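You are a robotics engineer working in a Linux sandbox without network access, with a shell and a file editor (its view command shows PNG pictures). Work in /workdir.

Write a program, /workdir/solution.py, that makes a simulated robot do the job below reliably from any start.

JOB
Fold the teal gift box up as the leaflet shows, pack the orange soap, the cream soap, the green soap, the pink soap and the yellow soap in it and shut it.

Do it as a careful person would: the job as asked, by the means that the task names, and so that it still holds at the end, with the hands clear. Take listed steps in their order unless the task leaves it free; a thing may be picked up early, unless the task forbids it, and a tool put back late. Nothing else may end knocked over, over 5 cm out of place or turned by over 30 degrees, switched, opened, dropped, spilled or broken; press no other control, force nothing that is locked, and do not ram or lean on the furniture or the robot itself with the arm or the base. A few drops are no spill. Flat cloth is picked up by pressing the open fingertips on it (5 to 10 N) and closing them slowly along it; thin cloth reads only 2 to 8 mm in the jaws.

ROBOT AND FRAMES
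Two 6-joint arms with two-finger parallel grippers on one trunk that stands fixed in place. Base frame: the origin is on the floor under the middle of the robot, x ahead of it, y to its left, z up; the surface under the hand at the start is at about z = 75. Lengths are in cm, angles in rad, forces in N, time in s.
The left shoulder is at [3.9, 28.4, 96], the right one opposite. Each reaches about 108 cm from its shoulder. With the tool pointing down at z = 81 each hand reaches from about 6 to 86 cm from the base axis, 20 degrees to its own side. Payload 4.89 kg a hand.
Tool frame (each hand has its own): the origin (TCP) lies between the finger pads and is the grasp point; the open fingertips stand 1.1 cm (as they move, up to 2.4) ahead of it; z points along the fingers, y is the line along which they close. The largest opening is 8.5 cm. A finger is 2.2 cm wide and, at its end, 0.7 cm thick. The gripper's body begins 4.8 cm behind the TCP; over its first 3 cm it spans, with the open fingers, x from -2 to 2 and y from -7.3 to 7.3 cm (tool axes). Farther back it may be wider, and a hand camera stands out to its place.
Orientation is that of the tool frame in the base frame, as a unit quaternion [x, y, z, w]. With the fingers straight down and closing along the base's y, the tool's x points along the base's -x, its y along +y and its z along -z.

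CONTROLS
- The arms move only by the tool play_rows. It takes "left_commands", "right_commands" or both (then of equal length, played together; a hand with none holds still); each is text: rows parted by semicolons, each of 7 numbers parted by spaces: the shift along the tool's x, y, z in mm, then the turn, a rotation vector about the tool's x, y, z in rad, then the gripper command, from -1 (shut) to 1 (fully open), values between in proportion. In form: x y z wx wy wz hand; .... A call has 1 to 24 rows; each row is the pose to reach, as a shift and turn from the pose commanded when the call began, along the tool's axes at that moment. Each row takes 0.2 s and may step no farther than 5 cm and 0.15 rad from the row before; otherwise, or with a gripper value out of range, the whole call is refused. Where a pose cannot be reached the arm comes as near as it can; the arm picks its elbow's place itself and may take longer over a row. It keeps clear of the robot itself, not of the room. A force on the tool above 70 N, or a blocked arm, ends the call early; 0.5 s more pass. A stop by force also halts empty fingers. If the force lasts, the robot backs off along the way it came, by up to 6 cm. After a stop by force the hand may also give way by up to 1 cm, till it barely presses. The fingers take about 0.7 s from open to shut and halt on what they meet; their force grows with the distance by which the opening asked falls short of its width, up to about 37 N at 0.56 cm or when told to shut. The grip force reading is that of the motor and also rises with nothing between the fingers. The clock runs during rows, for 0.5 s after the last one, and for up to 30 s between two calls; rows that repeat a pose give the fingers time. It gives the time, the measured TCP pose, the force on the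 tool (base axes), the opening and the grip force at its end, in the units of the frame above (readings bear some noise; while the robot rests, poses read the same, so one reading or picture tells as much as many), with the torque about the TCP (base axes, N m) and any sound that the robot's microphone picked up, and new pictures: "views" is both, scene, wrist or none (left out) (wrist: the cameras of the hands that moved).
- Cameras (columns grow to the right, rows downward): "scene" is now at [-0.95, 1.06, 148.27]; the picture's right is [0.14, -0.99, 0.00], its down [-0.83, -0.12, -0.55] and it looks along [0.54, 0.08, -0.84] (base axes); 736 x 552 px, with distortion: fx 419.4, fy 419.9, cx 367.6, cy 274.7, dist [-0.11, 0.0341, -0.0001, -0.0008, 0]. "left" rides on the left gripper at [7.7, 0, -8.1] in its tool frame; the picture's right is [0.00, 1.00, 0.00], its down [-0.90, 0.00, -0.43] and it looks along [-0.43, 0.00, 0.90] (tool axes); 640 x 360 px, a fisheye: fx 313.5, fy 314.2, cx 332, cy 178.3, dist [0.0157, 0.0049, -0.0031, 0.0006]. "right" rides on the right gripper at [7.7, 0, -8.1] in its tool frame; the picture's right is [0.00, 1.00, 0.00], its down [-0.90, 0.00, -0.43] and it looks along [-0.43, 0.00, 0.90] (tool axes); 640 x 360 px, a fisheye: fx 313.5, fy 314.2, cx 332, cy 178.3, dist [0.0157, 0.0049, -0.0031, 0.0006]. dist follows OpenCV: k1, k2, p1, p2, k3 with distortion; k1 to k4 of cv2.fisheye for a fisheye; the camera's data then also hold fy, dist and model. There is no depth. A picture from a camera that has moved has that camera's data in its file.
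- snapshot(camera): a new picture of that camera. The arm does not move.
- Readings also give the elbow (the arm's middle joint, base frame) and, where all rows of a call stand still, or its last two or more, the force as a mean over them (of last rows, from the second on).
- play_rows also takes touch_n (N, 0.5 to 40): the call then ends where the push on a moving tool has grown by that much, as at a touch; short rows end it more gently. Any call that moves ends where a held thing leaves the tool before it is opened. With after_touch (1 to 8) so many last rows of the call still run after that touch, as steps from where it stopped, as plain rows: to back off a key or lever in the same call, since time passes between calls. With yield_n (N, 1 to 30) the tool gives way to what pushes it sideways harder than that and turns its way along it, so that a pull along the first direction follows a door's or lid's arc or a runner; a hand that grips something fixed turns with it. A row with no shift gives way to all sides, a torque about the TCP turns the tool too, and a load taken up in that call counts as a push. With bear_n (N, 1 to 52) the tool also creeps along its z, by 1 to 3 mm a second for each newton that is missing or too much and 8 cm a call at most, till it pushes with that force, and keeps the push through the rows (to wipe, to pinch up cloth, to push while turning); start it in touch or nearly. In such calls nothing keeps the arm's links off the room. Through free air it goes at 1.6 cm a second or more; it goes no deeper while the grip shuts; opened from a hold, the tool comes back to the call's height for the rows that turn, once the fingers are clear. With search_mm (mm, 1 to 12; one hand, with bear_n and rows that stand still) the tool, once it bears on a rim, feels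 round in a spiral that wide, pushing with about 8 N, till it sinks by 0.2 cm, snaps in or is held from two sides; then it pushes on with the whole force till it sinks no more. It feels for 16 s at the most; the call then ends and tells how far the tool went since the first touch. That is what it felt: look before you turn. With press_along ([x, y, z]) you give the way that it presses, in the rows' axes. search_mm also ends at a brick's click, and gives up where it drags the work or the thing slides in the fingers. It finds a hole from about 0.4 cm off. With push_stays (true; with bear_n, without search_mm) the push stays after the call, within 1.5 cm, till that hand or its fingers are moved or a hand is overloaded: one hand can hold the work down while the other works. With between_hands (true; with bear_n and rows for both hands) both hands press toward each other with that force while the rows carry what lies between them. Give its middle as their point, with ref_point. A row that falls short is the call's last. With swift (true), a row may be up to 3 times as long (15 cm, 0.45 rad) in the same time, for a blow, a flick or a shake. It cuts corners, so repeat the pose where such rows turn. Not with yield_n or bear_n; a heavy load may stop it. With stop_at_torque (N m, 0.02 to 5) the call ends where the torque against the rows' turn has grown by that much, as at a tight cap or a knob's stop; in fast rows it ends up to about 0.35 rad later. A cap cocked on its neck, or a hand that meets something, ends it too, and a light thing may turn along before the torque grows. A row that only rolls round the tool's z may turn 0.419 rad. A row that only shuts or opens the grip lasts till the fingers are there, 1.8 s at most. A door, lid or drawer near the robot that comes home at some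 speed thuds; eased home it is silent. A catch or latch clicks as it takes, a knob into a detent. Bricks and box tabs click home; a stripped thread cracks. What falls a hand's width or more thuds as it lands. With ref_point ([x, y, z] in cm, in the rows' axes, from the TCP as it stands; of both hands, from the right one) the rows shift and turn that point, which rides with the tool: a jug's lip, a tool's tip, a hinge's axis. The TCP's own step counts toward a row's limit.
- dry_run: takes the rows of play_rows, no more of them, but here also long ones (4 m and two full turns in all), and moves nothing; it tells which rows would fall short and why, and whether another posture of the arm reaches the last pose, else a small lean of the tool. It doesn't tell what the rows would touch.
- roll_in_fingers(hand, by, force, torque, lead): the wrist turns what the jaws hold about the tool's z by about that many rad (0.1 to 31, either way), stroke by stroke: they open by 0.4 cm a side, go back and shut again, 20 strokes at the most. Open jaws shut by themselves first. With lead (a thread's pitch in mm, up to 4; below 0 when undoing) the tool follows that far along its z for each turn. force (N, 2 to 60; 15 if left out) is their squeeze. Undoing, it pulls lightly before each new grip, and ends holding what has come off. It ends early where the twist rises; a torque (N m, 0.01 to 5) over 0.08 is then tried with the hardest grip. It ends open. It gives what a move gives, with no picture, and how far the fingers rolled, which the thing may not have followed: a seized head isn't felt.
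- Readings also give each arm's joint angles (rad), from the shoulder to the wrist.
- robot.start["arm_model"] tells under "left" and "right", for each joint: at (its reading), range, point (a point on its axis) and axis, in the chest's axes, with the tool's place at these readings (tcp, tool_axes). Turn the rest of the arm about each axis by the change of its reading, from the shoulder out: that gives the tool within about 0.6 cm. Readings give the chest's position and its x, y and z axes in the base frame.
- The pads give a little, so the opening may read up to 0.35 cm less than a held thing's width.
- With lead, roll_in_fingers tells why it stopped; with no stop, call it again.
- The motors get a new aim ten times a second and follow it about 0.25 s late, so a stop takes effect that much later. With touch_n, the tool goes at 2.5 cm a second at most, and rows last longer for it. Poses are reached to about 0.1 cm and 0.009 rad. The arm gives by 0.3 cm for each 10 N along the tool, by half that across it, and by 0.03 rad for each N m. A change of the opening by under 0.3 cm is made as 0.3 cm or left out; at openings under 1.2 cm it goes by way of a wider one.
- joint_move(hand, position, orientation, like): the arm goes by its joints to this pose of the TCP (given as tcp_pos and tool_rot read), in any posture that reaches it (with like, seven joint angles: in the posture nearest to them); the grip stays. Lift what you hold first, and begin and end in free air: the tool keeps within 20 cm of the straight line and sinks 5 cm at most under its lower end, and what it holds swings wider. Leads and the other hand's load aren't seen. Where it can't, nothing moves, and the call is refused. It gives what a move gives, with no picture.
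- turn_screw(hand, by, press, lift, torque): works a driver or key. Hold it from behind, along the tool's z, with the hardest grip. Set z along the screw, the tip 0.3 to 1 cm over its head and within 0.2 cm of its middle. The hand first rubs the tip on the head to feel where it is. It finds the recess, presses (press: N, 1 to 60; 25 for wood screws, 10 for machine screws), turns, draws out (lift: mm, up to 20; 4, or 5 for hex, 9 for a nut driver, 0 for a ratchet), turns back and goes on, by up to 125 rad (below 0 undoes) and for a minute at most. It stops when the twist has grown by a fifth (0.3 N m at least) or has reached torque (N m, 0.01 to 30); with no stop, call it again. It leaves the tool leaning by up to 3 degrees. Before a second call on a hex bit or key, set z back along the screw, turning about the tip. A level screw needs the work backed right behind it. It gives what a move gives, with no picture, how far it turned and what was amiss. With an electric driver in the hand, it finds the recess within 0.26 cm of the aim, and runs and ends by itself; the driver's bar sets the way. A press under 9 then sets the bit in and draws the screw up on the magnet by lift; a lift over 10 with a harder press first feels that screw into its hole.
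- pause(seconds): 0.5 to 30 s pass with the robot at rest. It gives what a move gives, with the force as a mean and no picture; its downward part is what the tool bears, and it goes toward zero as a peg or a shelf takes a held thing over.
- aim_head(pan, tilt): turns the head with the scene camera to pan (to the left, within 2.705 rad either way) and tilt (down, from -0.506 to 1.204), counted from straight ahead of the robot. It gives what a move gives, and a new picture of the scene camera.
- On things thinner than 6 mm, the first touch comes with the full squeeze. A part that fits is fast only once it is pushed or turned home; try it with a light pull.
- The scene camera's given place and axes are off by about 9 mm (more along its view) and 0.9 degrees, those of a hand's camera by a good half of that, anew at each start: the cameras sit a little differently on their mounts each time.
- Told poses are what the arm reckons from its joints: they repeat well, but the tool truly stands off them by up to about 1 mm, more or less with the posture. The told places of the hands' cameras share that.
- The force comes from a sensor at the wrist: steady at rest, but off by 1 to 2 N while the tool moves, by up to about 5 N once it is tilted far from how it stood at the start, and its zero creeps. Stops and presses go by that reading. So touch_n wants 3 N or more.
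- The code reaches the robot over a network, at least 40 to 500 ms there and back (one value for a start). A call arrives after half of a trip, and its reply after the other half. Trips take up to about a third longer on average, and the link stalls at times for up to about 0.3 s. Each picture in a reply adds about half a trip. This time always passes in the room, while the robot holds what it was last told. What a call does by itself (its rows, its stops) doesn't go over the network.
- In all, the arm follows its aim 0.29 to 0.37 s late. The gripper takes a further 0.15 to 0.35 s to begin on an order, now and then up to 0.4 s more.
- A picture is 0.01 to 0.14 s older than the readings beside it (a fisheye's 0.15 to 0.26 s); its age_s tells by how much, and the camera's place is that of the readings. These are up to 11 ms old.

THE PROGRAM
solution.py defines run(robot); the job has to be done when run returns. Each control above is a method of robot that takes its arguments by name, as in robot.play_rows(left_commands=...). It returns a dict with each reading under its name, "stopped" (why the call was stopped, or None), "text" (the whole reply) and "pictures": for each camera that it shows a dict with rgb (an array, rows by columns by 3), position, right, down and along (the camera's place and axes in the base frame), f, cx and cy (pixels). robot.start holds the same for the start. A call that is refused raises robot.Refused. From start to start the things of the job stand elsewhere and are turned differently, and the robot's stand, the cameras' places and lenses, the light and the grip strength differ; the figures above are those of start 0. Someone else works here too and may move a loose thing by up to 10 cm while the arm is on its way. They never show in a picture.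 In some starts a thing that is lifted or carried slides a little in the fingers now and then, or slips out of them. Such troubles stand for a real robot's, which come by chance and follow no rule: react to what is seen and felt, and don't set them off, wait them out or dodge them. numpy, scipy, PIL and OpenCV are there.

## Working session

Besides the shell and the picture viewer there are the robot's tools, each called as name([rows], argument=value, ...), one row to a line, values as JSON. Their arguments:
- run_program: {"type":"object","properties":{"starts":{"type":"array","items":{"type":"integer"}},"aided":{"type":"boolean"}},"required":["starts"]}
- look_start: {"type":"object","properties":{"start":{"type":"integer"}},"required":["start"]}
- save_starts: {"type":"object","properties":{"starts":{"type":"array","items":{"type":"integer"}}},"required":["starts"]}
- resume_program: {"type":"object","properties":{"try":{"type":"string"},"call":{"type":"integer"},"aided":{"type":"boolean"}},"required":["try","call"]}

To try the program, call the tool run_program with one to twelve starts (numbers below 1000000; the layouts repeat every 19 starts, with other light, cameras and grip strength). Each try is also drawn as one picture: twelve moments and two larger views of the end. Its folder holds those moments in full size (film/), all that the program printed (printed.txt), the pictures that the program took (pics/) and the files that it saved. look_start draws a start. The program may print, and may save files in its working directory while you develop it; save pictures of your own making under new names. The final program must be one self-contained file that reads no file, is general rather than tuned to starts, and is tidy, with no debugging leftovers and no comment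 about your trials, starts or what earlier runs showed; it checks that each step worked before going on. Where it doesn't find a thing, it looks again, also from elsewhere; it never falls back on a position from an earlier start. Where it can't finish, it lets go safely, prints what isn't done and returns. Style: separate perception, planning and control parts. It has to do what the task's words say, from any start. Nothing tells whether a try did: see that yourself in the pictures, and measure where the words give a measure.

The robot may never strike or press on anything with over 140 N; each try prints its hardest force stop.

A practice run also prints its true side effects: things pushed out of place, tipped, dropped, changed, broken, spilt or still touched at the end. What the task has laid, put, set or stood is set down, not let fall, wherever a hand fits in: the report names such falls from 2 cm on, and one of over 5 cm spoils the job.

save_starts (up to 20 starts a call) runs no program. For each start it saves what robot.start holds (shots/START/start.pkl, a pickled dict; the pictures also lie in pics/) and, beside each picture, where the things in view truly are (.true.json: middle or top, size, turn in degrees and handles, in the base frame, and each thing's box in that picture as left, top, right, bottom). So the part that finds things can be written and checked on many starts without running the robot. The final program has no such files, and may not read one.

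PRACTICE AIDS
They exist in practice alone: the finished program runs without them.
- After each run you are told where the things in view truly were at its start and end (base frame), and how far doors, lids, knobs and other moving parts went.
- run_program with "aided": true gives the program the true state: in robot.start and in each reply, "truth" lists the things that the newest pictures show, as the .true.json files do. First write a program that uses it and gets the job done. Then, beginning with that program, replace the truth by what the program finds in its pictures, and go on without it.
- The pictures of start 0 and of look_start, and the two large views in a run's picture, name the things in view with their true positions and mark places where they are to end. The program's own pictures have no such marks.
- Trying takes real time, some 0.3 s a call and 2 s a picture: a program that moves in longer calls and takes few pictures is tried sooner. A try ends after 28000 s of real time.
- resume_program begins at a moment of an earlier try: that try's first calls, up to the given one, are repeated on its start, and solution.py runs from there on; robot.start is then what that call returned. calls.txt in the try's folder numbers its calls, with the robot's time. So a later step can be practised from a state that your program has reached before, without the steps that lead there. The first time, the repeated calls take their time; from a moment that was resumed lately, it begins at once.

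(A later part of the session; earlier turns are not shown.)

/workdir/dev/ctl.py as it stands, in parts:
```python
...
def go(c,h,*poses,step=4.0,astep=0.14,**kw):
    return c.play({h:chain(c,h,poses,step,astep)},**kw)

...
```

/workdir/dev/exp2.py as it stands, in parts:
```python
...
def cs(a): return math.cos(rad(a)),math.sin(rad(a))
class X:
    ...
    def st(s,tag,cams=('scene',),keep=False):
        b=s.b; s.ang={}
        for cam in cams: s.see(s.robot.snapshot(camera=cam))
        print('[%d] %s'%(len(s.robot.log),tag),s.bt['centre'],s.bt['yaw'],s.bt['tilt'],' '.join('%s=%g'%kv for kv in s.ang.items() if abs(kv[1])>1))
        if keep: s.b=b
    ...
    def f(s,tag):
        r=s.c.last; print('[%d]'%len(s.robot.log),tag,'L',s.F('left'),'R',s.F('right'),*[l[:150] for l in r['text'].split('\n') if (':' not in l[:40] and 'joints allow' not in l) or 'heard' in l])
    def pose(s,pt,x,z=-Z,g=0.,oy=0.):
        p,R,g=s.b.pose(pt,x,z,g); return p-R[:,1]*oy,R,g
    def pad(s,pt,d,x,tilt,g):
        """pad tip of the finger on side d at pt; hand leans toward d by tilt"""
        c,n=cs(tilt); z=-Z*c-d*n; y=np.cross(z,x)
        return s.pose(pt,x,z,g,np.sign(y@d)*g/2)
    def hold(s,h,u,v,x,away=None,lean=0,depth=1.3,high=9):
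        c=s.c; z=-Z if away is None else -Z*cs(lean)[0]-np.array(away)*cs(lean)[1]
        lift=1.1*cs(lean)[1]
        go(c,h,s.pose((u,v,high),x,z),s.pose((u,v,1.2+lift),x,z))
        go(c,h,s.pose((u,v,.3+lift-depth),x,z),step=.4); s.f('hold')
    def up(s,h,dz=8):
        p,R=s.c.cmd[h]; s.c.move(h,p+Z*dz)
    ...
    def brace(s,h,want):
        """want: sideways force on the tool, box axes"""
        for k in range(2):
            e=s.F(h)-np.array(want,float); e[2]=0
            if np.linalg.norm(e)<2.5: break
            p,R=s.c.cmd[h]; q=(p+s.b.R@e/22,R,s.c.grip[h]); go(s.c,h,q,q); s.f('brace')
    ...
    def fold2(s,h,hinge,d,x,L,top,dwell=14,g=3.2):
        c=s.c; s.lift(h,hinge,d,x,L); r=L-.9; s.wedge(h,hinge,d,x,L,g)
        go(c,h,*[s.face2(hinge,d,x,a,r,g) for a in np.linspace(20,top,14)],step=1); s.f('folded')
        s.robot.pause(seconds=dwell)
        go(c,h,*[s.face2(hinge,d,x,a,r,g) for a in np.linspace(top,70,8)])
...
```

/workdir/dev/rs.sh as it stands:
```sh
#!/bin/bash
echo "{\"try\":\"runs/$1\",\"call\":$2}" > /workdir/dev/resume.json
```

resume_program(try="runs/033_start4", call=119, aided=true)

```text
start 4: the program ran to its end; ended at 391 s after 62 calls; force stops 0; side effects: soap box lid is still touched; picture: runs/034_start4/film.png
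truly, at the start (base frame, cm): teal gift box middle [47.3, 5.0, 75.1], turned -92.0 degrees; orange soap middle [43.2, -36.1, 76.8], turned 4.0 degrees; teal gift box inside top [47.4, 4.9, 75.3], turned -92.0 degrees; cream soap middle [53.1, -32.0, 76.8], turned -3.0 degrees; green soap middle [43.1, -28.1, 76.8], turned -1.0 degrees; pink soap middle [53.0, -24.0, 76.8], turned 6.0 degrees; yellow soap middle [43.0, -20.1, 76.8], turned 2.0 degrees; clothes peg jaw middle [63.3, -57.9, 86.0], turned to -0.0 degrees (shut 0.0, open 18.0); clothes peg middle [59.9, -57.9, 86.0], turned -92.0 degrees; clothes peg jaw middle [58.9, -57.9, 86.0], turned to -0.0 degrees (shut 0.0, open 18.0); clothes peg middle [64.4, -57.9, 86.0], turned -91.0 degrees; clothes peg jaw middle [67.2, -57.8, 86.0], turned to -0.0 degrees (shut 0.0, open 18.0); clothes peg middle [56.1, -57.9, 86.0], turned -89.0 degrees; clothes peg middle [68.2, -57.7, 86.0], turned -89.0 degrees; clothes peg jaw middle [55.0, -57.9, 86.0], turned to -0.0 degrees (shut 0.0, open 18.0); clothes peg middle [59.3, -66.5, 86.0], turned -93.0 degrees
truly, at the end (base frame, cm): teal gift box middle [46.4, 1.8, 75.2], turned -107.0 degrees; orange soap middle [43.2, -36.1, 76.8], turned 4.0 degrees; teal gift box inside top [46.6, 1.8, 75.3], turned -107.0 degrees; cream soap middle [53.1, -32.0, 76.8], turned -3.0 degrees; green soap middle [43.1, -28.1, 76.8], turned -1.0 degrees; pink soap middle [53.0, -24.0, 76.8], turned 6.0 degrees; yellow soap middle [43.0, -20.1, 76.8], turned 2.0 degrees; teal gift box lid middle [66.1, -4.3, 75.1], turned to 0.0 degrees (shut 90.0, open 0.0); teal gift box left lid wing middle [70.0, 7.1, 75.2], turned to 0.1 degrees (shut 90.0, open 0.0); teal gift box lid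 flap middle [73.3, -6.6, 77.1], turned to 93.3 degrees (shut 90.0, open 0.0); teal gift box back wall middle [56.5, -1.3, 75.1], turned to -0.0 degrees (shut 90.0, open 0.0); teal gift box left back ear middle [56.9, 7.0, 77.5], turned to 76.5 degrees (shut 90.0, open 0.0); teal gift box right lid wing middle [63.4, -14.1, 77.0], turned to 91.0 degrees (shut 90.0, open 0.0); teal gift box right back ear middle [52.2, -8.4, 77.6], turned to 74.7 degrees (shut 90.0, open 0.0); teal gift box left side middle [49.6, 12.0, 77.6], turned to 89.9 degrees (shut 90.0, open 0.0); teal gift box right side middle [43.3, -8.4, 77.6], turned to 89.6 degrees (shut 90.0, open 0.0)
truly, parts that move: clothes peg jaw turns from 0 (shut) to 18 (open) degrees: -0 at the start, -0 to -0 on the way, -0 at the end; clothes peg jaw turns from 0 (shut) to 18 (open) degrees: -0 at the start, -0 to -0 on the way, -0 at the end; clothes peg jaw turns from 0 (shut) to 18 (open) degrees: -0 at the start, -0 to -0 on the way, -0 at the end; clothes peg jaw turns from 0 (shut) to 18 (open) degrees: -0 at the start, -0 to -0 on the way, -0 at the end; teal gift box wall top turns from 90 (shut) to 0 (open) degrees: 78.3 at the start, 78.3 to 85 on the way, 85 at the end; teal gift box left side turns from 90 (shut) to 0 (open) degrees: 90 at the start, 89.9 to 90 on the way, 89.9 at the end; teal gift box back wall turns from 90 (shut) to 0 (open) degrees: 0 at the start, 0 to 0 on the way, -0 at the end; teal gift box inner wall turns from 90 (shut) to 0 (open) degrees: 100.6 at the start, 94.1 to 100.6 on the way, 94.1 at the end
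==== resumed after call 119
[119] end [47.0, 1.7, 75.1] -107.0 0 WT=85 LS=90 IW=94.1 FW=89.4 LB=-10.9 LF=89.6 RB=74.7 RS=89.6
[124] hold L [0.1 0.  0.1] R [ 6.5 -5.8 32.9]
[125] brace L [0.2 0.2 0.3] R [-1.8  2.3 30.4]
[126] brace L [0.1 0.2 0.4] R [-2.1 -0.  30.3]
[128] ear L [0.8 0.9 1.1] R [-2.2  0.1 30.6]
[131] ear [46.8, 1.7, 75.1] -107.0 0 RS=89.6 LB=76.6 IW=94.1 RB=74.7 WT=85 FW=89.4 LS=90
[136] hold L [ 0.  -0.1  0.2] R [ 3.9 -7.2 28.8]
[137] brace L [-0.2  0.   0.3] R [ 5.8 -0.  27.4]
[139] push 4.44 4.48 L [-2.8 -0.2  3.6] R [ 5.8  0.4 27.4]
[140] more L [-2.4 -0.2  3.5] R [ 5.8  0.2 27.4]
[141] more L [-2.9 -0.6  4.9] R [ 5.4  0.2 27.2]
[142] more L [-2.4  0.3  4.1] R [ 5.8  0.1 27.6]
[143] lifted L [-0.5  0.3  0.2] R [ 5.7 -0.  27.6]
[146] folded L [-0.3  0.3  0.9] R [ 5.2  0.1 27.8]
[150] LW [46.7, 1.7, 75.2] -107.0 0 RB=74.7 LB=76.6 RS=89.6 LS=89.9
[154] hold L [-0.6 -9.1 30.4] R [-0.4 -0.  -0.1]
[155] brace L [-3.9  2.2 27.4] R [-0.6  0.1 -0.3]
[157] push 4.48 4.72 L [-5.6  1.8 27.1] R [16.7 -0.2  1. ]
[158] lifted L [-6.6  1.7 26.7] R [13.4 -0.8  4.1]
[161] folded L [-5.7  1.5 27.2] R [ 1.9 -0.6  3.9]
[165] RW [46.6, 1.8, 75.2] -107.0 0 RW=91 LB=76.6 RB=74.7 LS=89.9
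[169] hold L [ 0.6 -5.9 29.2] R [-0.3 -0.7 -0.1]
[171] push 4.48 4.60 L [ 0.6 -5.9 29.4] R [-1.4  6.2 -0.6]
[172] more L [ 1.1 -7.3 29.9] R [ 0.1 13.2 -0.2]
[173] lifted L [ 0.9 -7.1 29.7] R [-0.  11.1  2.4]
[176] folded L [ 1.2 -5.8 29.1] R [-0.2 -0.9  5.6]
[181] FLAP [46.4, 1.8, 75.2] -107.0 0 FLAP=93.3 LB=76.5 RW=91 RB=74.7 LS=89.9 RS=89.6
```

```bash
cd /workdir; cat >> dev/exp2.py <<'E'
    def lift3(s,h,hinge,d,x,L,force=15,to=46,g=4.5,high=9):
        c=s.c; H=np.array([*hinge,.15]); z0=0
        def edge(a,extra=0,dz=0):
            co,si=cs(a)
            return s.pad(H+d*((L+extra)*co+.15*si)+Z*((L+extra)*si-.15*co+dz+z0+.07),d,x,6,g)
        p,R,_=edge(0,.9)
        go(c,h,(p+Z*high,R,g),(p+Z*1,R,g),edge(0,.9,.4),edge(0,.9,.4)); F0=s.F(h)
        z0=-.15; go(c,h,edge(0,.9),edge(0,.9),step=.3); Fz=s.F(h)[2]-F0[2]; s.f('table')
        z0+=(Fz-3)/25
        push=force/22
        go(c,h,edge(0,.9),edge(0,0),edge(0,-push,0),edge(0,-push,0),step=.3); s.f('push z0 %.2f'%z0)
        for k in range(3):
            F=s.F(h)@d
            if F>force-2: break
            push+=(force-F)/20; go(c,h,edge(0,-push,0),edge(0,-push,0)); s.f('more')
        step=math.degrees(.3/L)
        go(c,h,*[edge(a,-push) for a in np.arange(step,to,step)]); s.f('lifted')
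        go(c,h,*[edge(a,-push) for a in np.linspace(to,to*.5,4)],edge(to*.5,1.2))
E
python - <<'E'
s=open('solution.py').read()
s+='''    x.lift=x.lift3
    x.up('left',8); x.up('right',3); go(c,'left',x.pose((-14,22,15),-V,g=4.5)); go(c,'right',x.pose((6,21,14),U)); x.hold('right',3,21,U,U,20,high=12); x.brace('right',(5,0,0))
    x.fold2('left',(-10.2,22.3),-U,-V,3.85,165); x.up('left'); x.st('LW',['left'],True)
    x.up('right',12); x.st('',['scene','right'])
'''
open('solution.py','w').write(s)
E
dev/rs.sh 034_start4 181
```

```text
(no output)
```

resume_program(try="runs/034_start4", call=181, aided=true)

```text
start 4: the program ran to its end; ended at 439 s after 21 calls; force stops 0; side effects: none; picture: runs/035_start4/film.png
truly, at the start (base frame, cm): teal gift box middle [47.3, 5.0, 75.1], turned -92.0 degrees; orange soap middle [43.2, -36.1, 76.8], turned 4.0 degrees; teal gift box inside top [47.4, 4.9, 75.3], turned -92.0 degrees; cream soap middle [53.1, -32.0, 76.8], turned -3.0 degrees; green soap middle [43.1, -28.1, 76.8], turned -1.0 degrees; pink soap middle [53.0, -24.0, 76.8], turned 6.0 degrees; yellow soap middle [43.0, -20.1, 76.8], turned 2.0 degrees; clothes peg jaw middle [63.3, -57.9, 86.0], turned to -0.0 degrees (shut 0.0, open 18.0); clothes peg middle [59.9, -57.9, 86.0], turned -92.0 degrees; clothes peg jaw middle [58.9, -57.9, 86.0], turned to -0.0 degrees (shut 0.0, open 18.0); clothes peg middle [64.4, -57.9, 86.0], turned -91.0 degrees; clothes peg jaw middle [67.2, -57.8, 86.0], turned to -0.0 degrees (shut 0.0, open 18.0); clothes peg middle [56.1, -57.9, 86.0], turned -89.0 degrees; clothes peg middle [68.2, -57.7, 86.0], turned -89.0 degrees; clothes peg jaw middle [55.0, -57.9, 86.0], turned to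 -0.0 degrees (shut 0.0, open 18.0); clothes peg middle [59.3, -66.5, 86.0], turned -93.0 degrees
truly, at the end (base frame, cm): teal gift box middle [46.3, 1.9, 75.2], turned -107.0 degrees; orange soap middle [43.2, -36.1, 76.8], turned 4.0 degrees; teal gift box inside top [46.5, 1.8, 75.3], turned -107.0 degrees; cream soap middle [53.1, -32.0, 76.8], turned -3.0 degrees; green soap middle [43.1, -28.1, 76.8], turned -1.0 degrees; pink soap middle [53.0, -24.0, 76.8], turned 6.0 degrees; yellow soap middle [43.0, -20.1, 76.8], turned 2.0 degrees; teal gift box left lid wing middle [69.3, 5.2, 77.0], turned to 96.1 degrees (shut 90.0, open 0.0); teal gift box right lid wing middle [63.3, -14.1, 77.0], turned to 91.0 degrees (shut 90.0, open 0.0); teal gift box lid middle [66.0, -4.3, 75.1], turned to 0.0 degrees (shut 90.0, open 0.0); teal gift box lid flap middle [73.2, -6.5, 77.1], turned to 93.3 degrees (shut 90.0, open 0.0); teal gift box right back ear middle [52.1, -8.4, 77.6], turned to 74.7 degrees (shut 90.0, open 0.0); teal gift box back wall middle [56.4, -1.3, 75.2], turned to -0.0 degrees (shut 90.0, open 0.0); teal gift box left back ear middle [56.8, 7.0, 77.6], turned to 76.5 degrees (shut 90.0, open 0.0); teal gift box right side middle [43.1, -8.3, 77.6], turned to 89.6 degrees (shut 90.0, open 0.0); teal gift box left side middle [49.5, 12.1, 77.6], turned to 89.9 degrees (shut 90.0, open 0.0)
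truly, parts that move: clothes peg jaw turns from 0 (shut) to 18 (open) degrees: -0 at the start, -0 to -0 on the way, -0 at the end; clothes peg jaw turns from 0 (shut) to 18 (open) degrees: -0 at the start, -0 to -0 on the way, -0 at the end; clothes peg jaw turns from 0 (shut) to 18 (open) degrees: -0 at the start, -0 to -0 on the way, -0 at the end; clothes peg jaw turns from 0 (shut) to 18 (open) degrees: -0 at the start, -0 to -0 on the way, -0 at the end; teal gift box wall top turns from 90 (shut) to 0 (open) degrees: 85 at the start, 85 to 85 on the way, 85 at the end; teal gift box left side turns from 90 (shut) to 0 (open) degrees: 90 at the start, 89.9 to 90 on the way, 89.9 at the end; teal gift box back wall turns from 90 (shut) to 0 (open) degrees: 0 at the start, 0 to 0 on the way, -0 at the end; teal gift box inner wall turns from 90 (shut) to 0 (open) degrees: 94.1 at the start, 94.1 to 94.1 on the way, 94.1 at the end
==== resumed after call 181
[181] FLAP [46.4, 1.8, 75.2] -107.0 0 FLAP=93.3 LB=76.5 RW=91 RB=74.7 LS=89.9 RS=89.6
[187] hold L [-0.4 -0.1  0.6] R [ 3.1 -6.9 25.7]
[188] brace L [-0.3  0.1  0.5] R [ 6.  -0.1 24.4]
[190] table L [-0.1  0.3  4. ] R [ 5.9  0.1 24.3]
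[191] push z0 -0.16 L [-17.4   0.    3.9] R [ 6.4  0.1 24.9]
[192] lifted L [-15.3   0.2   5.5] R [ 6.7 -0.1 24.3]
[195] folded L [-2.1 -0.   4.8] R [ 6.2 -0.1 24.7]
[199] LW [46.4, 1.8, 75.2] -107.0 0 RW=91 FLAP=93.3 LW=96.1 RB=74.7 LB=76.5 RS=89.6 LS=89.9
[202]  [46.3, 1.9, 75.2] -107.0 0 LW=96.1 RW=91 FLAP=93.3 RB=74.7 LB=76.5 RS=89.6 LS=89.9
```

```bash
cd /workdir; ls; ls dev runs | head -100; cat solution.py
```

```text
dev
pics
runs
shots
solution.py
start0
dev:
__pycache__
cam.py
ctl.py
exp.py
exp2.py
mont.py
replay.py
resume.json
rs.sh
seq1.py
seq2.py
seq3.py
seq4.py

runs:
002_start17
003_start17
004_start17
005_start17
006_start17
007_start17
008_start17
009_start17
010_start17
011_start4
012_start4
013_start4
014_start4
015_start4
016_start4
017_start4
018_start4
019_start4
020_start4
021_start4
022_start4
023_start4
024_start4
025_start4
026_start1
026_start4
026_start7
027_start4
028_start4
029_start4
030_start4
031_start4
032_start4
033_start4
034_start4
035_start4
import sys; sys.path.insert(0,'/workdir/dev')
from exp2 import *
from replay import Rec
def run(robot):
    robot=Rec(robot)
    try: main(robot)
    except SystemExit: pass
    finally: robot.save()
def main(robot):
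    x=X(robot); c=x.c
    go(c,'left',x.pose((-14,0,15),-V,g=4.5)); go(c,'right',x.pose((8,0,15),U))
    x.hold('right',3,0,U,U,20); x.brace('right',(5,0,0))
    x.fold2('left',(-10.65,0),-U,-V,4.8,153); x.up('left'); x.st('LS',['left'],True)
    x.up('right'); go(c,'right',x.pose((15,0,12),-V,g=4.5))
    x.hold('left',-3,0,-U,-U,20); x.brace('left',(-5,0,0))
    x.fold2('right',(10.65,0),U,-V,4.8,153); x.up('right'); x.st('RS',['right'],True)
    go(c,'right',x.pose((15,-5,10),U))
    x.ear('right',1,-1,152); x.ear('right',1,1,152); x.st('ears',['right'],True)
    x.up('left'); go(c,'left',x.pose((-15,0,12),-U))
    x.hold('right',3,0,U,U,20)
    x.ear('left',-1,-1,152); x.ear('left',-1,1,152); x.st('ears',['left','scene'])
    x.up('right'); go(c,'right',x.pose((6,-12,14),U,g=4.5))
    aw=unit((-1,1,0)); x.hold('left',-3,3,aw,aw,20); x.brace('left',(0,5,0))
    h='right'; H=(0,-8.15); d=-V; g=3.2
    x.lift(h,(0,-13.25),d,U,4.9,force=14,to=60,high=12); x.st('FW1',['right'],True)
    x.wedge(h,H,d,U,10,g,.5)
    go(c,h,*[x.face(H,d,U,a,8.3,g) for a in np.linspace(10,85,12)],step=1.2); x.f('up'); x.st('FW2',['right'],True)
    go(c,h,*[x.face(H,d,U,a,8.3,g) for a in np.linspace(85,20,8)],x.face(H,d,U,20,13,g)); x.st('FW3',['right'],True)
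    def back(v,z,lean): # inner back corner of shut fingers
        p,R,g=x.pad(np.array([0,v,z]),d,U,lean,0.); return p+x.b.R@(d*cs(lean)[0]-Z*cs(lean)[1])*.72,R,g
    def inner(v,z,g,lean=0): return x.pad(np.array([0,v,z]),V,U,-lean,g)
    go(c,h,*[back(-20,4,25)]*4,back(-17,2,25),step=1)
    go(c,h,*[back(-8.15-7.6*cs(a)[0]-.15,.15+7.6*cs(a)[1],25) for a in np.linspace(20,88,10)],step=1.2); x.f('up'); x.st('FW2',['right'],True)
    def over(a,r): return -8.0+r*cs(a)[1]-.3*cs(a)[0],5.0+r*cs(a)[0]+.3*cs(a)[1]
    go(c,h,*[back(*over(a,np.interp(a,[0,50],[2.9,4.0])),np.interp(a,[0,75],[25,11])) for a in np.linspace(10,75,8)]); x.f('over'); x.st('FW3',['right'],True)
    rows=[]
    for w in np.linspace(.6,4.8,8): rows+=[inner(*over(75,3.5),w,11)]*2
    go(c,h,*rows); x.f('open'); x.st('FW4',['right'],True)
    for a in (90,105,120,135,150):
        v=-7.5+3.3*cs(a)[1]-.15*cs(a)[0]; z=4.95+3.3*cs(a)[0]+.15*cs(a)[1]; w=v+8.3+np.interp(a,[90,135,180],[.4,0,-.3]); ln=np.interp(a,[90,150],[11,0])
        go(c,h,*[inner(v,z,w,ln)]*4); x.f('roll %d w %.2f'%(a,c.last['right_opening'])); x.st('',['right'],True)
        if x.F(h)[2]>30: raise SystemExit
    def mid(v,z,g): return x.pose((0,v,z),U,g=g)
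    for v,z,w in ((-7.0,1.4,2.6),(-7.0,.6,2.6),(-7.3,.6,2.0),(-7.5,.7,1.6),(-7.7,.9,1.2),(-7.8,1.1,.8),(-7.8,1.1,0)):
        go(c,h,*[mid(v,z,w)]*4); x.f('pinch %.1f w %.2f %.0f'%(w,c.last['right_opening'],c.last['right_grip_force'])); x.st('',['right'],True)
    r=robot.pause(seconds=3); print(r.get('heard'),r['right_opening']); x.st('wait',['right'],True)
    go(c,h,*[mid(-7.8,1.2,3)]*4); x.f('open'); x.up(h,8); x.f('up'); x.st('end',['right'])
    go(c,h,*[mid(-7.4,8,0)]*4,mid(-7.4,5.8,0))
    for z in (5.2,5.0,4.8,4.6,4.4):
        go(c,h,mid(-7.4,z,0),mid(-7.4,z,0)); x.f('press %.1f'%z); x.st('',['right'],True)
    x.up(h,5); x.f('up'); x.st('end',['right'])
    go(c,'right',x.pose((14,0,14),U)); x.up('left',12); go(c,'left',x.pose((-15,10,14),-U))
    x.hold('right',3,0,U,U,20); x.brace('right',(0,0,0))
    x.ear2('left',-1,1,152); x.st('ear',['left'])
    x.up('right',12); x.up('left',4)
    go(c,'left',x.pose((-14,22,15),-V,g=4.5)); x.hold('right',3,22,U,U,20,high=12); x.brace('right',(5,0,0))
    x.fold2('left',(-10.2,22.3),-U,-V,3.85,157); x.up('left'); x.st('LW',['left'],True)
    x.up('right'); go(c,'right',x.pose((15,22,12),-V,g=4.5))
    x.hold('left',-3,22,-U,-U,20); x.brace('left',(-5,0,0))
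    x.fold2('right',(10.2,22.3),U,-V,3.85,157); x.up('right'); x.st('RW',['right'],True)
    x.up('left'); go(c,'right',x.pose((4,32,12),U,g=4.5))
    aw=unit((-1,-1,0)); x.hold('left',-4,20,aw,aw,25); x.brace('left',(0,-5,0))
    x.fold2('right',(3,28.3),V,U,3.9,166); x.up('right'); x.st('FLAP',['right','scene'])
    x.lift=x.lift3
    x.up('left',8); x.up('right',3); go(c,'left',x.pose((-14,22,15),-V,g=4.5)); go(c,'right',x.pose((6,21,14),U)); x.hold('right',3,21,U,U,20,high=12); x.brace('right',(5,0,0))
    x.fold2('left',(-10.2,22.3),-U,-V,3.85,165); x.up('left'); x.st('LW',['left'],True)
    x.up('right',12); x.st('',['scene','right'])
```

```bash
cd /workdir; cat dev/ctl.py; cat dev/exp2.py; cat dev/replay.py; cat dev/rs.sh; cat dev/cam.py
```

```text
import numpy as np, math
from scipy.spatial.transform import Rotation as Rot
def unit(v):
    v=np.asarray(v,float); return v/np.linalg.norm(v)
def frame(z,y):
    z=unit(z); y=unit(np.asarray(y,float)-np.dot(y,z)*z)
    return np.column_stack([np.cross(y,z),y,z])
def rot(axis,a): return Rot.from_rotvec(unit(axis)*a).as_matrix()
class Ctl:
    def __init__(s,robot):
        s.r=robot; s.last=robot.start; s.cmd={}; s.grip={}
        for h in('left','right'):
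            s.sync(h); s.grip[h]=min(8.5,robot.start[h+'_opening'])
    def meas(s,h): return np.array(s.last[h+'_tcp_pos'],float),Rot.from_quat(s.last[h+'_tool_rot']).as_matrix()
    def sync(s,h): s.cmd[h]=s.meas(h)
    def rows(s,h,poses):
        p0,R0=s.cmd[h]; out=[]
        for p,R,g in poses:
            d=R0.T@(p-p0)*10; w=Rot.from_matrix(R0.T@R).as_rotvec()
            out.append('%.2f %.2f %.2f %.5f %.5f %.5f %.4f'%(*d,*w,np.clip(g/4.25-1,-1,1)))
        return '; '.join(out)
    def play(s,paths,**kw):
        n=max(len(v) for v in paths.values())
        paths={h:list(v)+[v[-1]]*(n-len(v)) for h,v in paths.items()}
        views=kw.pop('views',None)
        for i in range(0,n,24):
            a={h+'_commands':s.rows(h,v[i:i+24]) for h,v in paths.items()}
            if views and i+24>=n: a['views']=views
            s.last=s.r.play_rows(**a,**kw)
            for h,v in paths.items():
                p,R,g=v[i:i+24][-1]; s.cmd[h]=(p,R); s.grip[h]=g
            if s.last['stopped']:
                print('STOPPED',s.last['stopped'][:100])
                for h in paths: s.sync(h)
                break
        return s.last
    def line(s,h,p=None,R=None,g=None,step=4.0,astep=0.14,start=None):
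        p0,R0,g0=start if start else (*s.cmd[h],s.grip[h])
        p=p0 if p is None else np.asarray(p,float); R=R0 if R is None else R; g=g0 if g is None else g
        w=Rot.from_matrix(R0.T@R).as_rotvec()
        n=max(1,math.ceil(np.linalg.norm(p-p0)/step),math.ceil(np.linalg.norm(w)/astep))
        return [(p0+(p-p0)*k/n,R0@Rot.from_rotvec(w*k/n).as_matrix(),g) for k in range(1,n+1)]
    def move(s,h,p=None,R=None,g=None,step=4.0,astep=0.14,**kw):
        return s.play({h:s.line(h,p,R,g,step,astep)},**kw)
CAM=np.array([7.7,0,-8.1]); CAMA=unit([-0.43,0,0.903])
def campose(pos,along,right):
    Rc=frame(along,right); Rt=frame(CAMA,[0,1,0]); R=Rc@Rt.T
    return np.asarray(pos,float)-R@CAM,R
def tiplen(w):
    return math.sqrt(5.75**2-(3.7-(8.5-w)/2)**2)-3.34
class Box:
    def __init__(s,x,y,yaw):
        s.o=np.array([x,y,75.0]); s.R=rot([0,0,1],math.radians(yaw))
    def P(s,p): return s.o+s.R@np.asarray(p,float)
    def pose(s,tip,x,z=(0,0,-1),g=0.0):
        z=unit(z); x=unit(np.asarray(x,float)-np.dot(x,z)*z)
        R=s.R@np.column_stack([x,np.cross(z,x),z])
        return s.P(tip)-R[:,2]*tiplen(g),R,g
    def inv(s,p): return s.R.T@(np.asarray(p)-s.o)
def state(r,tag=''):
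    out=[]
    for t in r.get('truth',[]):
        n=t['name']
        if n=='teal gift box': out.append('box %s %s t%s'%(t['centre'],t['yaw'],t['tilt']))
        elif n.startswith('teal') and 'now' in t and abs(t['now'])>0.5: out.append('%s=%g'%(SH[n[14:]],t['now']))
    print(tag,'t=%s'%r.get('time'),'|',', '.join(out),'| FL',r.get('left_ft_force'),'FR',r.get('right_ft_force'),(r.get('stopped') or '')[:60])
def chain(c,h,poses,step=4.0,astep=0.14):
    cur=(*c.cmd[h],c.grip[h]); out=[]
    for q in poses:
        out+=c.line(h,*q,step=step,astep=astep,start=cur); cur=q
    return out
def go(c,h,*poses,step=4.0,astep=0.14,**kw):
    return c.play({h:chain(c,h,poses,step,astep)},**kw)

SH={'left side':'LS','right side':'RS','left front ear':'LF','left back ear':'LB','right front ear':'RF','right back ear':'RB','front wall':'FW','wall top':'WT','inner wall':'IW','back wall':'BW','lid':'LID','lid flap':'FLAP','left lid wing':'LW','right lid wing':'RW'}
from ctl import *
Z=np.array([0,0,1.]); U=np.array([1.,0,0]); V=np.array([0,1.,0])
rad=math.radians
def cs(a): return math.cos(rad(a)),math.sin(rad(a))
class X:
    def __init__(s,robot):
        s.robot=robot; s.c=Ctl(robot); s.ang={}; s.see(robot.start)
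    def see(s,r,move=True):
        for t in r.get('truth',[]):
            n=t['name']
            if n=='teal gift box': s.b=s.b if not move else Box(t['centre'][0],t['centre'][1],t['yaw']); s.bt=t
            elif n.startswith('teal') and 'now' in t: s.ang[SH[n[14:]]]=t['now']
    def st(s,tag,cams=('scene',),keep=False):
        b=s.b; s.ang={}
        for cam in cams: s.see(s.robot.snapshot(camera=cam))
        print('[%d] %s'%(len(s.robot.log),tag),s.bt['centre'],s.bt['yaw'],s.bt['tilt'],' '.join('%s=%g'%kv for kv in s.ang.items() if abs(kv[1])>1))
        if keep: s.b=b
    def F(s,h): return np.round(s.b.R.T@np.array(s.c.last[h+'_ft_force']),1)
    def f(s,tag):
        r=s.c.last; print('[%d]'%len(s.robot.log),tag,'L',s.F('left'),'R',s.F('right'),*[l[:150] for l in r['text'].split('\n') if (':' not in l[:40] and 'joints allow' not in l) or 'heard' in l])
    def pose(s,pt,x,z=-Z,g=0.,oy=0.):
        p,R,g=s.b.pose(pt,x,z,g); return p-R[:,1]*oy,R,g
    def pad(s,pt,d,x,tilt,g):
        """pad tip of the finger on side d at pt; hand leans toward d by tilt"""
        c,n=cs(tilt); z=-Z*c-d*n; y=np.cross(z,x)
        return s.pose(pt,x,z,g,np.sign(y@d)*g/2)
    def hold(s,h,u,v,x,away=None,lean=0,depth=1.3,high=9):
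        c=s.c; z=-Z if away is None else -Z*cs(lean)[0]-np.array(away)*cs(lean)[1]
        lift=1.1*cs(lean)[1]
        go(c,h,s.pose((u,v,high),x,z),s.pose((u,v,1.2+lift),x,z))
        go(c,h,s.pose((u,v,.3+lift-depth),x,z),step=.4); s.f('hold')
    def up(s,h,dz=8):
        p,R=s.c.cmd[h]; s.c.move(h,p+Z*dz)
    def lift(s,h,hinge,d,x,L,force=15,to=46,g=4.5,high=9):
        c=s.c; H=np.array([*hinge,.15])
        def edge(a,extra=0,dz=0):
            co,si=cs(a)
            return s.pad(H+d*((L+extra)*co+.15*si)+Z*((L+extra)*si-.15*co+dz+.07),d,x,6,g)
        p,R,_=edge(0,.7)
        go(c,h,(p+Z*high,R,g),(p+Z*1,R,g)); w0=c.last[h+'_opening']
        push=force/22
        go(c,h,edge(0,.7,-.05),edge(0,0,-.05),edge(0,-push,0),edge(0,-push,0),step=.3); s.f('push %.2f %.2f'%(w0,c.last[h+'_opening']))
        for k in range(3):
            F=s.F(h)@d
            if F>force-2: break
            push+=(force-F)/20; go(c,h,edge(0,-push,0),edge(0,-push,0)); s.f('more')
        step=math.degrees(.3/L)
        go(c,h,*[edge(a,-push) for a in np.arange(step,to,step)]); s.f('lifted')
        go(c,h,*[edge(a,-push) for a in np.linspace(to,to*.5,4)],edge(to*.5,1.2))
    def face(s,hinge,d,x,a,r,g=4.5,tilt=25):
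        co,si=cs(a); H=np.array([*hinge,.15])
        return s.pad(H+d*(r*co+.15*si)+Z*(r*si-.15*co),d,x,tilt,g)
    def fold(s,h,hinge,d,x,L,top,force=15,g=4.5):
        c=s.c; s.lift(h,hinge,d,x,L,force,g=g); r=L-1.0; H=np.array([*hinge,0])
        go(c,h,s.pad(H+d*(L+1.2)+Z*1.2,d,x,25,g),s.pad(H+d*(L+.6)+Z*.4,d,x,25,g),s.pad(H+d*(L-.7)+Z*.4,d,x,25,g),step=.7)
        go(c,h,*[s.face(hinge,d,x,a,r,g) for a in np.linspace(20,top,14)],step=1); s.f('folded')
        go(c,h,*[s.face(hinge,d,x,a,r,g) for a in np.linspace(top,62,8)])
    def ear(s,h,su,sv,top,r=4.0,z=1.6):
        c=s.c; H=np.array([su*10.65,sv*7.85,z]); e0=np.array([0,sv,0.]); e1=np.array([-su,0,0.])
        def at(a):
            al=e0*math.cos(rad(a))+e1*math.sin(rad(a)); n=e0*math.sin(rad(a))-e1*math.cos(rad(a))
            return s.pose(H+al*r+n*(.15+1.1*abs(n[0])+.75*abs(n[1])),(su,0,0))
        p,R,g=at(-50); go(c,h,(p+Z*6,R,g),(p,R,g))
        go(c,h,*[at(a) for a in np.linspace(-50,top,18)]); s.f('ear')
        go(c,h,*[at(a) for a in np.linspace(top,top-75,6)]); s.up(h,6)
    def lift2(s,h,hinge,d,x,L,force=15,to=46,g=4.5,high=9,name='FW',tilt=6,step=.6):
        c=s.c; H=np.array([*hinge,.15])
        def edge(a,extra=0,dz=0):
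            co,si=cs(a)
            return s.pad(H+d*((L+extra)*co+.15*si)+Z*((L+extra)*si-.15*co+dz+.07),d,x,tilt,g)
        p,R,_=edge(0,.7)
        if not s.robot.replaying() or 1:
            go(c,h,(p+Z*high,R,g),(p+Z*1,R,g)); w0=c.last[h+'_opening']
            push=force/22
            go(c,h,edge(0,.7,-.05),edge(0,0,-.05),edge(0,-push,0),edge(0,-push,0),step=.3); s.f('push %.2f %.2f'%(w0,c.last[h+'_opening']))
        for k in range(4):
            F=s.F(h)@d
            if F>force-2: break
            push+=(force-F)/20; go(c,h,edge(0,-push,0),edge(0,-push,0)); s.f('more')
        da=math.degrees(step/L)
        for a in np.arange(da,to+da/2,da):
            go(c,h,edge(a-da/2,-push),edge(a,-push)); co,si=cs(a); F=s.F(h); N=F@(d*co+Z*si); T=F@(d*si-Z*co)
            s.see(s.robot.snapshot(camera=h),False)
            print('a %.1f N %.1f T %.1f push %.2f'%(a,N,T,push),{k:s.ang.get(k) for k in name.split()},s.bt['centre'])
            if N<2: raise SystemExit
            push+=(force-N)/25
        go(c,h,*[edge(a,-push) for a in np.linspace(to,to*.5,4)],edge(to*.5,1.2))
    def brace(s,h,want):
        """want: sideways force on the tool, box axes"""
        for k in range(2):
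            e=s.F(h)-np.array(want,float); e[2]=0
            if np.linalg.norm(e)<2.5: break
            p,R=s.c.cmd[h]; q=(p+s.b.R@e/22,R,s.c.grip[h]); go(s.c,h,q,q); s.f('brace')
    def face2(s,hinge,d,x,a,r,g):
        return s.face(hinge,d,x,a,r,g,np.interp(a,[90,150],[25,0]))
    def wedge(s,h,hinge,d,x,L,g,z=.4):
        H=np.array([*hinge,0])
        go(s.c,h,s.pad(H+d*(L+1.2)+Z*1.2,d,x,25,g),s.pad(H+d*(L+.6)+Z*z,d,x,25,g),s.pad(H+d*(L-.7)+Z*z,d,x,25,g),step=.7)
    def fold2(s,h,hinge,d,x,L,top,dwell=14,g=3.2):
        c=s.c; s.lift(h,hinge,d,x,L); r=L-.9; s.wedge(h,hinge,d,x,L,g)
        go(c,h,*[s.face2(hinge,d,x,a,r,g) for a in np.linspace(20,top,14)],step=1); s.f('folded')
        s.robot.pause(seconds=dwell)
        go(c,h,*[s.face2(hinge,d,x,a,r,g) for a in np.linspace(top,70,8)])
    def ear2(s,h,su,sv,top,r=4.0):
        c=s.c; H=np.array([su*10.65,sv*7.85,0]); e0=np.array([0,sv,0.]); e1=np.array([-su,0,0.])
        def at(a):
            al=e0*cs(a)[0]+e1*cs(a)[1]; n=e0*cs(a)[1]-e1*cs(a)[0]
            ln=np.interp(a,[0,90],[.14,0])
            return s.pose(H+al*r+n*(.15+1.1*abs(n[0])+.75*abs(n[1]))+Z*np.interp(a,[0,110],[.7,2.2]),(su,0,0),-Z+e1*ln)
        p,R,g=at(-40); go(c,h,(p+Z*7,R,g),(p,R,g))
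        go(c,h,*[at(a) for a in np.linspace(-40,top,18)],touch_n=6); s.f('ear')
        go(c,h,*[at(a) for a in np.linspace(top,top-75,6)]); s.up(h,6)
    def lift3(s,h,hinge,d,x,L,force=15,to=46,g=4.5,high=9):
        c=s.c; H=np.array([*hinge,.15]); z0=0
        def edge(a,extra=0,dz=0):
            co,si=cs(a)
            return s.pad(H+d*((L+extra)*co+.15*si)+Z*((L+extra)*si-.15*co+dz+z0+.07),d,x,6,g)
        p,R,_=edge(0,.9)
        go(c,h,(p+Z*high,R,g),(p+Z*1,R,g),edge(0,.9,.4),edge(0,.9,.4)); F0=s.F(h)
        z0=-.15; go(c,h,edge(0,.9),edge(0,.9),step=.3); Fz=s.F(h)[2]-F0[2]; s.f('table')
        z0+=(Fz-3)/25
        push=force/22
        go(c,h,edge(0,.9),edge(0,0),edge(0,-push,0),edge(0,-push,0),step=.3); s.f('push z0 %.2f'%z0)
        for k in range(3):
            F=s.F(h)@d
            if F>force-2: break
            push+=(force-F)/20; go(c,h,edge(0,-push,0),edge(0,-push,0)); s.f('more')
        step=math.degrees(.3/L)
        go(c,h,*[edge(a,-push) for a in np.arange(step,to,step)]); s.f('lifted')
        go(c,h,*[edge(a,-push) for a in np.linspace(to,to*.5,4)],edge(to*.5,1.2))
"""Development only: records replies, and feeds them back when a try is resumed."""
import sys, pickle, os, json, atexit
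class Rec:
    def __init__(s,robot):
        s._r=robot; s.Refused=robot.Refused; s.log=[]; s.pre=[]; s.start=robot.start
        if robot.start.get('time',1)!=0.0 and os.path.exists('/workdir/dev/resume.json'):
            j=json.load(open('/workdir/dev/resume.json'))
            d=pickle.load(open('/workdir/'+j['try']+'/log.pkl','rb'))
            s.start=d['start']; s.pre=d['log'][:j['call']]; s.out=sys.stdout; sys.stdout=open(os.devnull,'w')
    def replaying(s): return len(s.log)<len(s.pre)
    def save(s): pickle.dump({'start':s.start,'log':s.log},open('log.pkl','wb'))
    def __getattr__(s,name):
        def call(**kw):
            i=len(s.log)
            if i<len(s.pre):
                n,k,r=s.pre[i]
                if n!=name or k!=kw: print(file=s.out,end=' ');s.out.write('!! differs %d '%(i+1)) and 0 and print('!! replay differs at call',i+1,name,n)
                if i+1==len(s.pre): sys.stdout=s.out; print('==== resumed after call',i+1)
            else:
                try: r=getattr(s._r,name)(**kw)
                except s.Refused as e: r=('refused',str(e))
            s.log.append((name,kw,r))
            if isinstance(r,tuple): raise s.Refused(r[1])
            return r
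        return call
#!/bin/bash
echo "{\"try\":\"runs/$1\",\"call\":$2}" > /workdir/dev/resume.json
import numpy as np, cv2, json
from PIL import Image
def load(path):
    c=json.load(open(path.replace('.png','.json')))
    c={k:(np.array(v) if isinstance(v,list) else v) for k,v in c.items()}
    c['rgb']=np.array(Image.open(path).convert('RGB'))
    return c
def project(c,P):
    P=np.asarray(P,float); d=P-c['position']
    x=d@c['right']; y=d@c['down']; z=d@c['along']
    k=c['dist']
    if c['model']=='fisheye':
        r=np.hypot(x,y); th=np.arctan2(r,z); t2=th*th
        td=th*(1+t2*(k[0]+t2*(k[1]+t2*(k[2]+t2*k[3]))))
        s=td/np.maximum(r,1e-9); u=x*s; v=y*s
    else:
        a=x/z;b=y/z;r2=a*a+b*b
        g=1+r2*(k[0]+r2*(k[1]+r2*k[4]))
        u=a*g+2*k[2]*a*b+k[3]*(r2+2*a*a); v=b*g+k[2]*(r2+2*b*b)+2*k[3]*a*b
    return np.stack([c['cx']+c['f']*u,c['cy']+c['fy']*v],-1)
def rays(c,px):
    px=np.asarray(px,float).reshape(-1,1,2)
    K=np.array([[c['f'],0,c['cx']],[0,c['fy'],c['cy']],[0,0,1]])
    if c['model']=='fisheye': n=cv2.fisheye.undistortPoints(px,K,np.array(c['dist']))
    else: n=cv2.undistortPoints(px,K,np.array(c['dist']))
    n=n.reshape(-1,2)
    return n[:,:1]*c['right']+n[:,1:]*c['down']+c['along']
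def onplane(c,px,z):
    r=rays(c,px); t=(z-c['position'][2])/r[:,2]
    return c['position']+r*t[:,None]
def rectify(c,origin,ex,ey,w,h,res):
    u,v=np.meshgrid(np.arange(int(w*res))/res,np.arange(int(h*res))/res)
    P=np.asarray(origin)+u[...,None]*np.asarray(ex)+v[...,None]*np.asarray(ey)
    px=project(c,P).astype(np.float32)
    return cv2.remap(c['rgb'],px[...,0],px[...,1],cv2.INTER_CUBIC)
```

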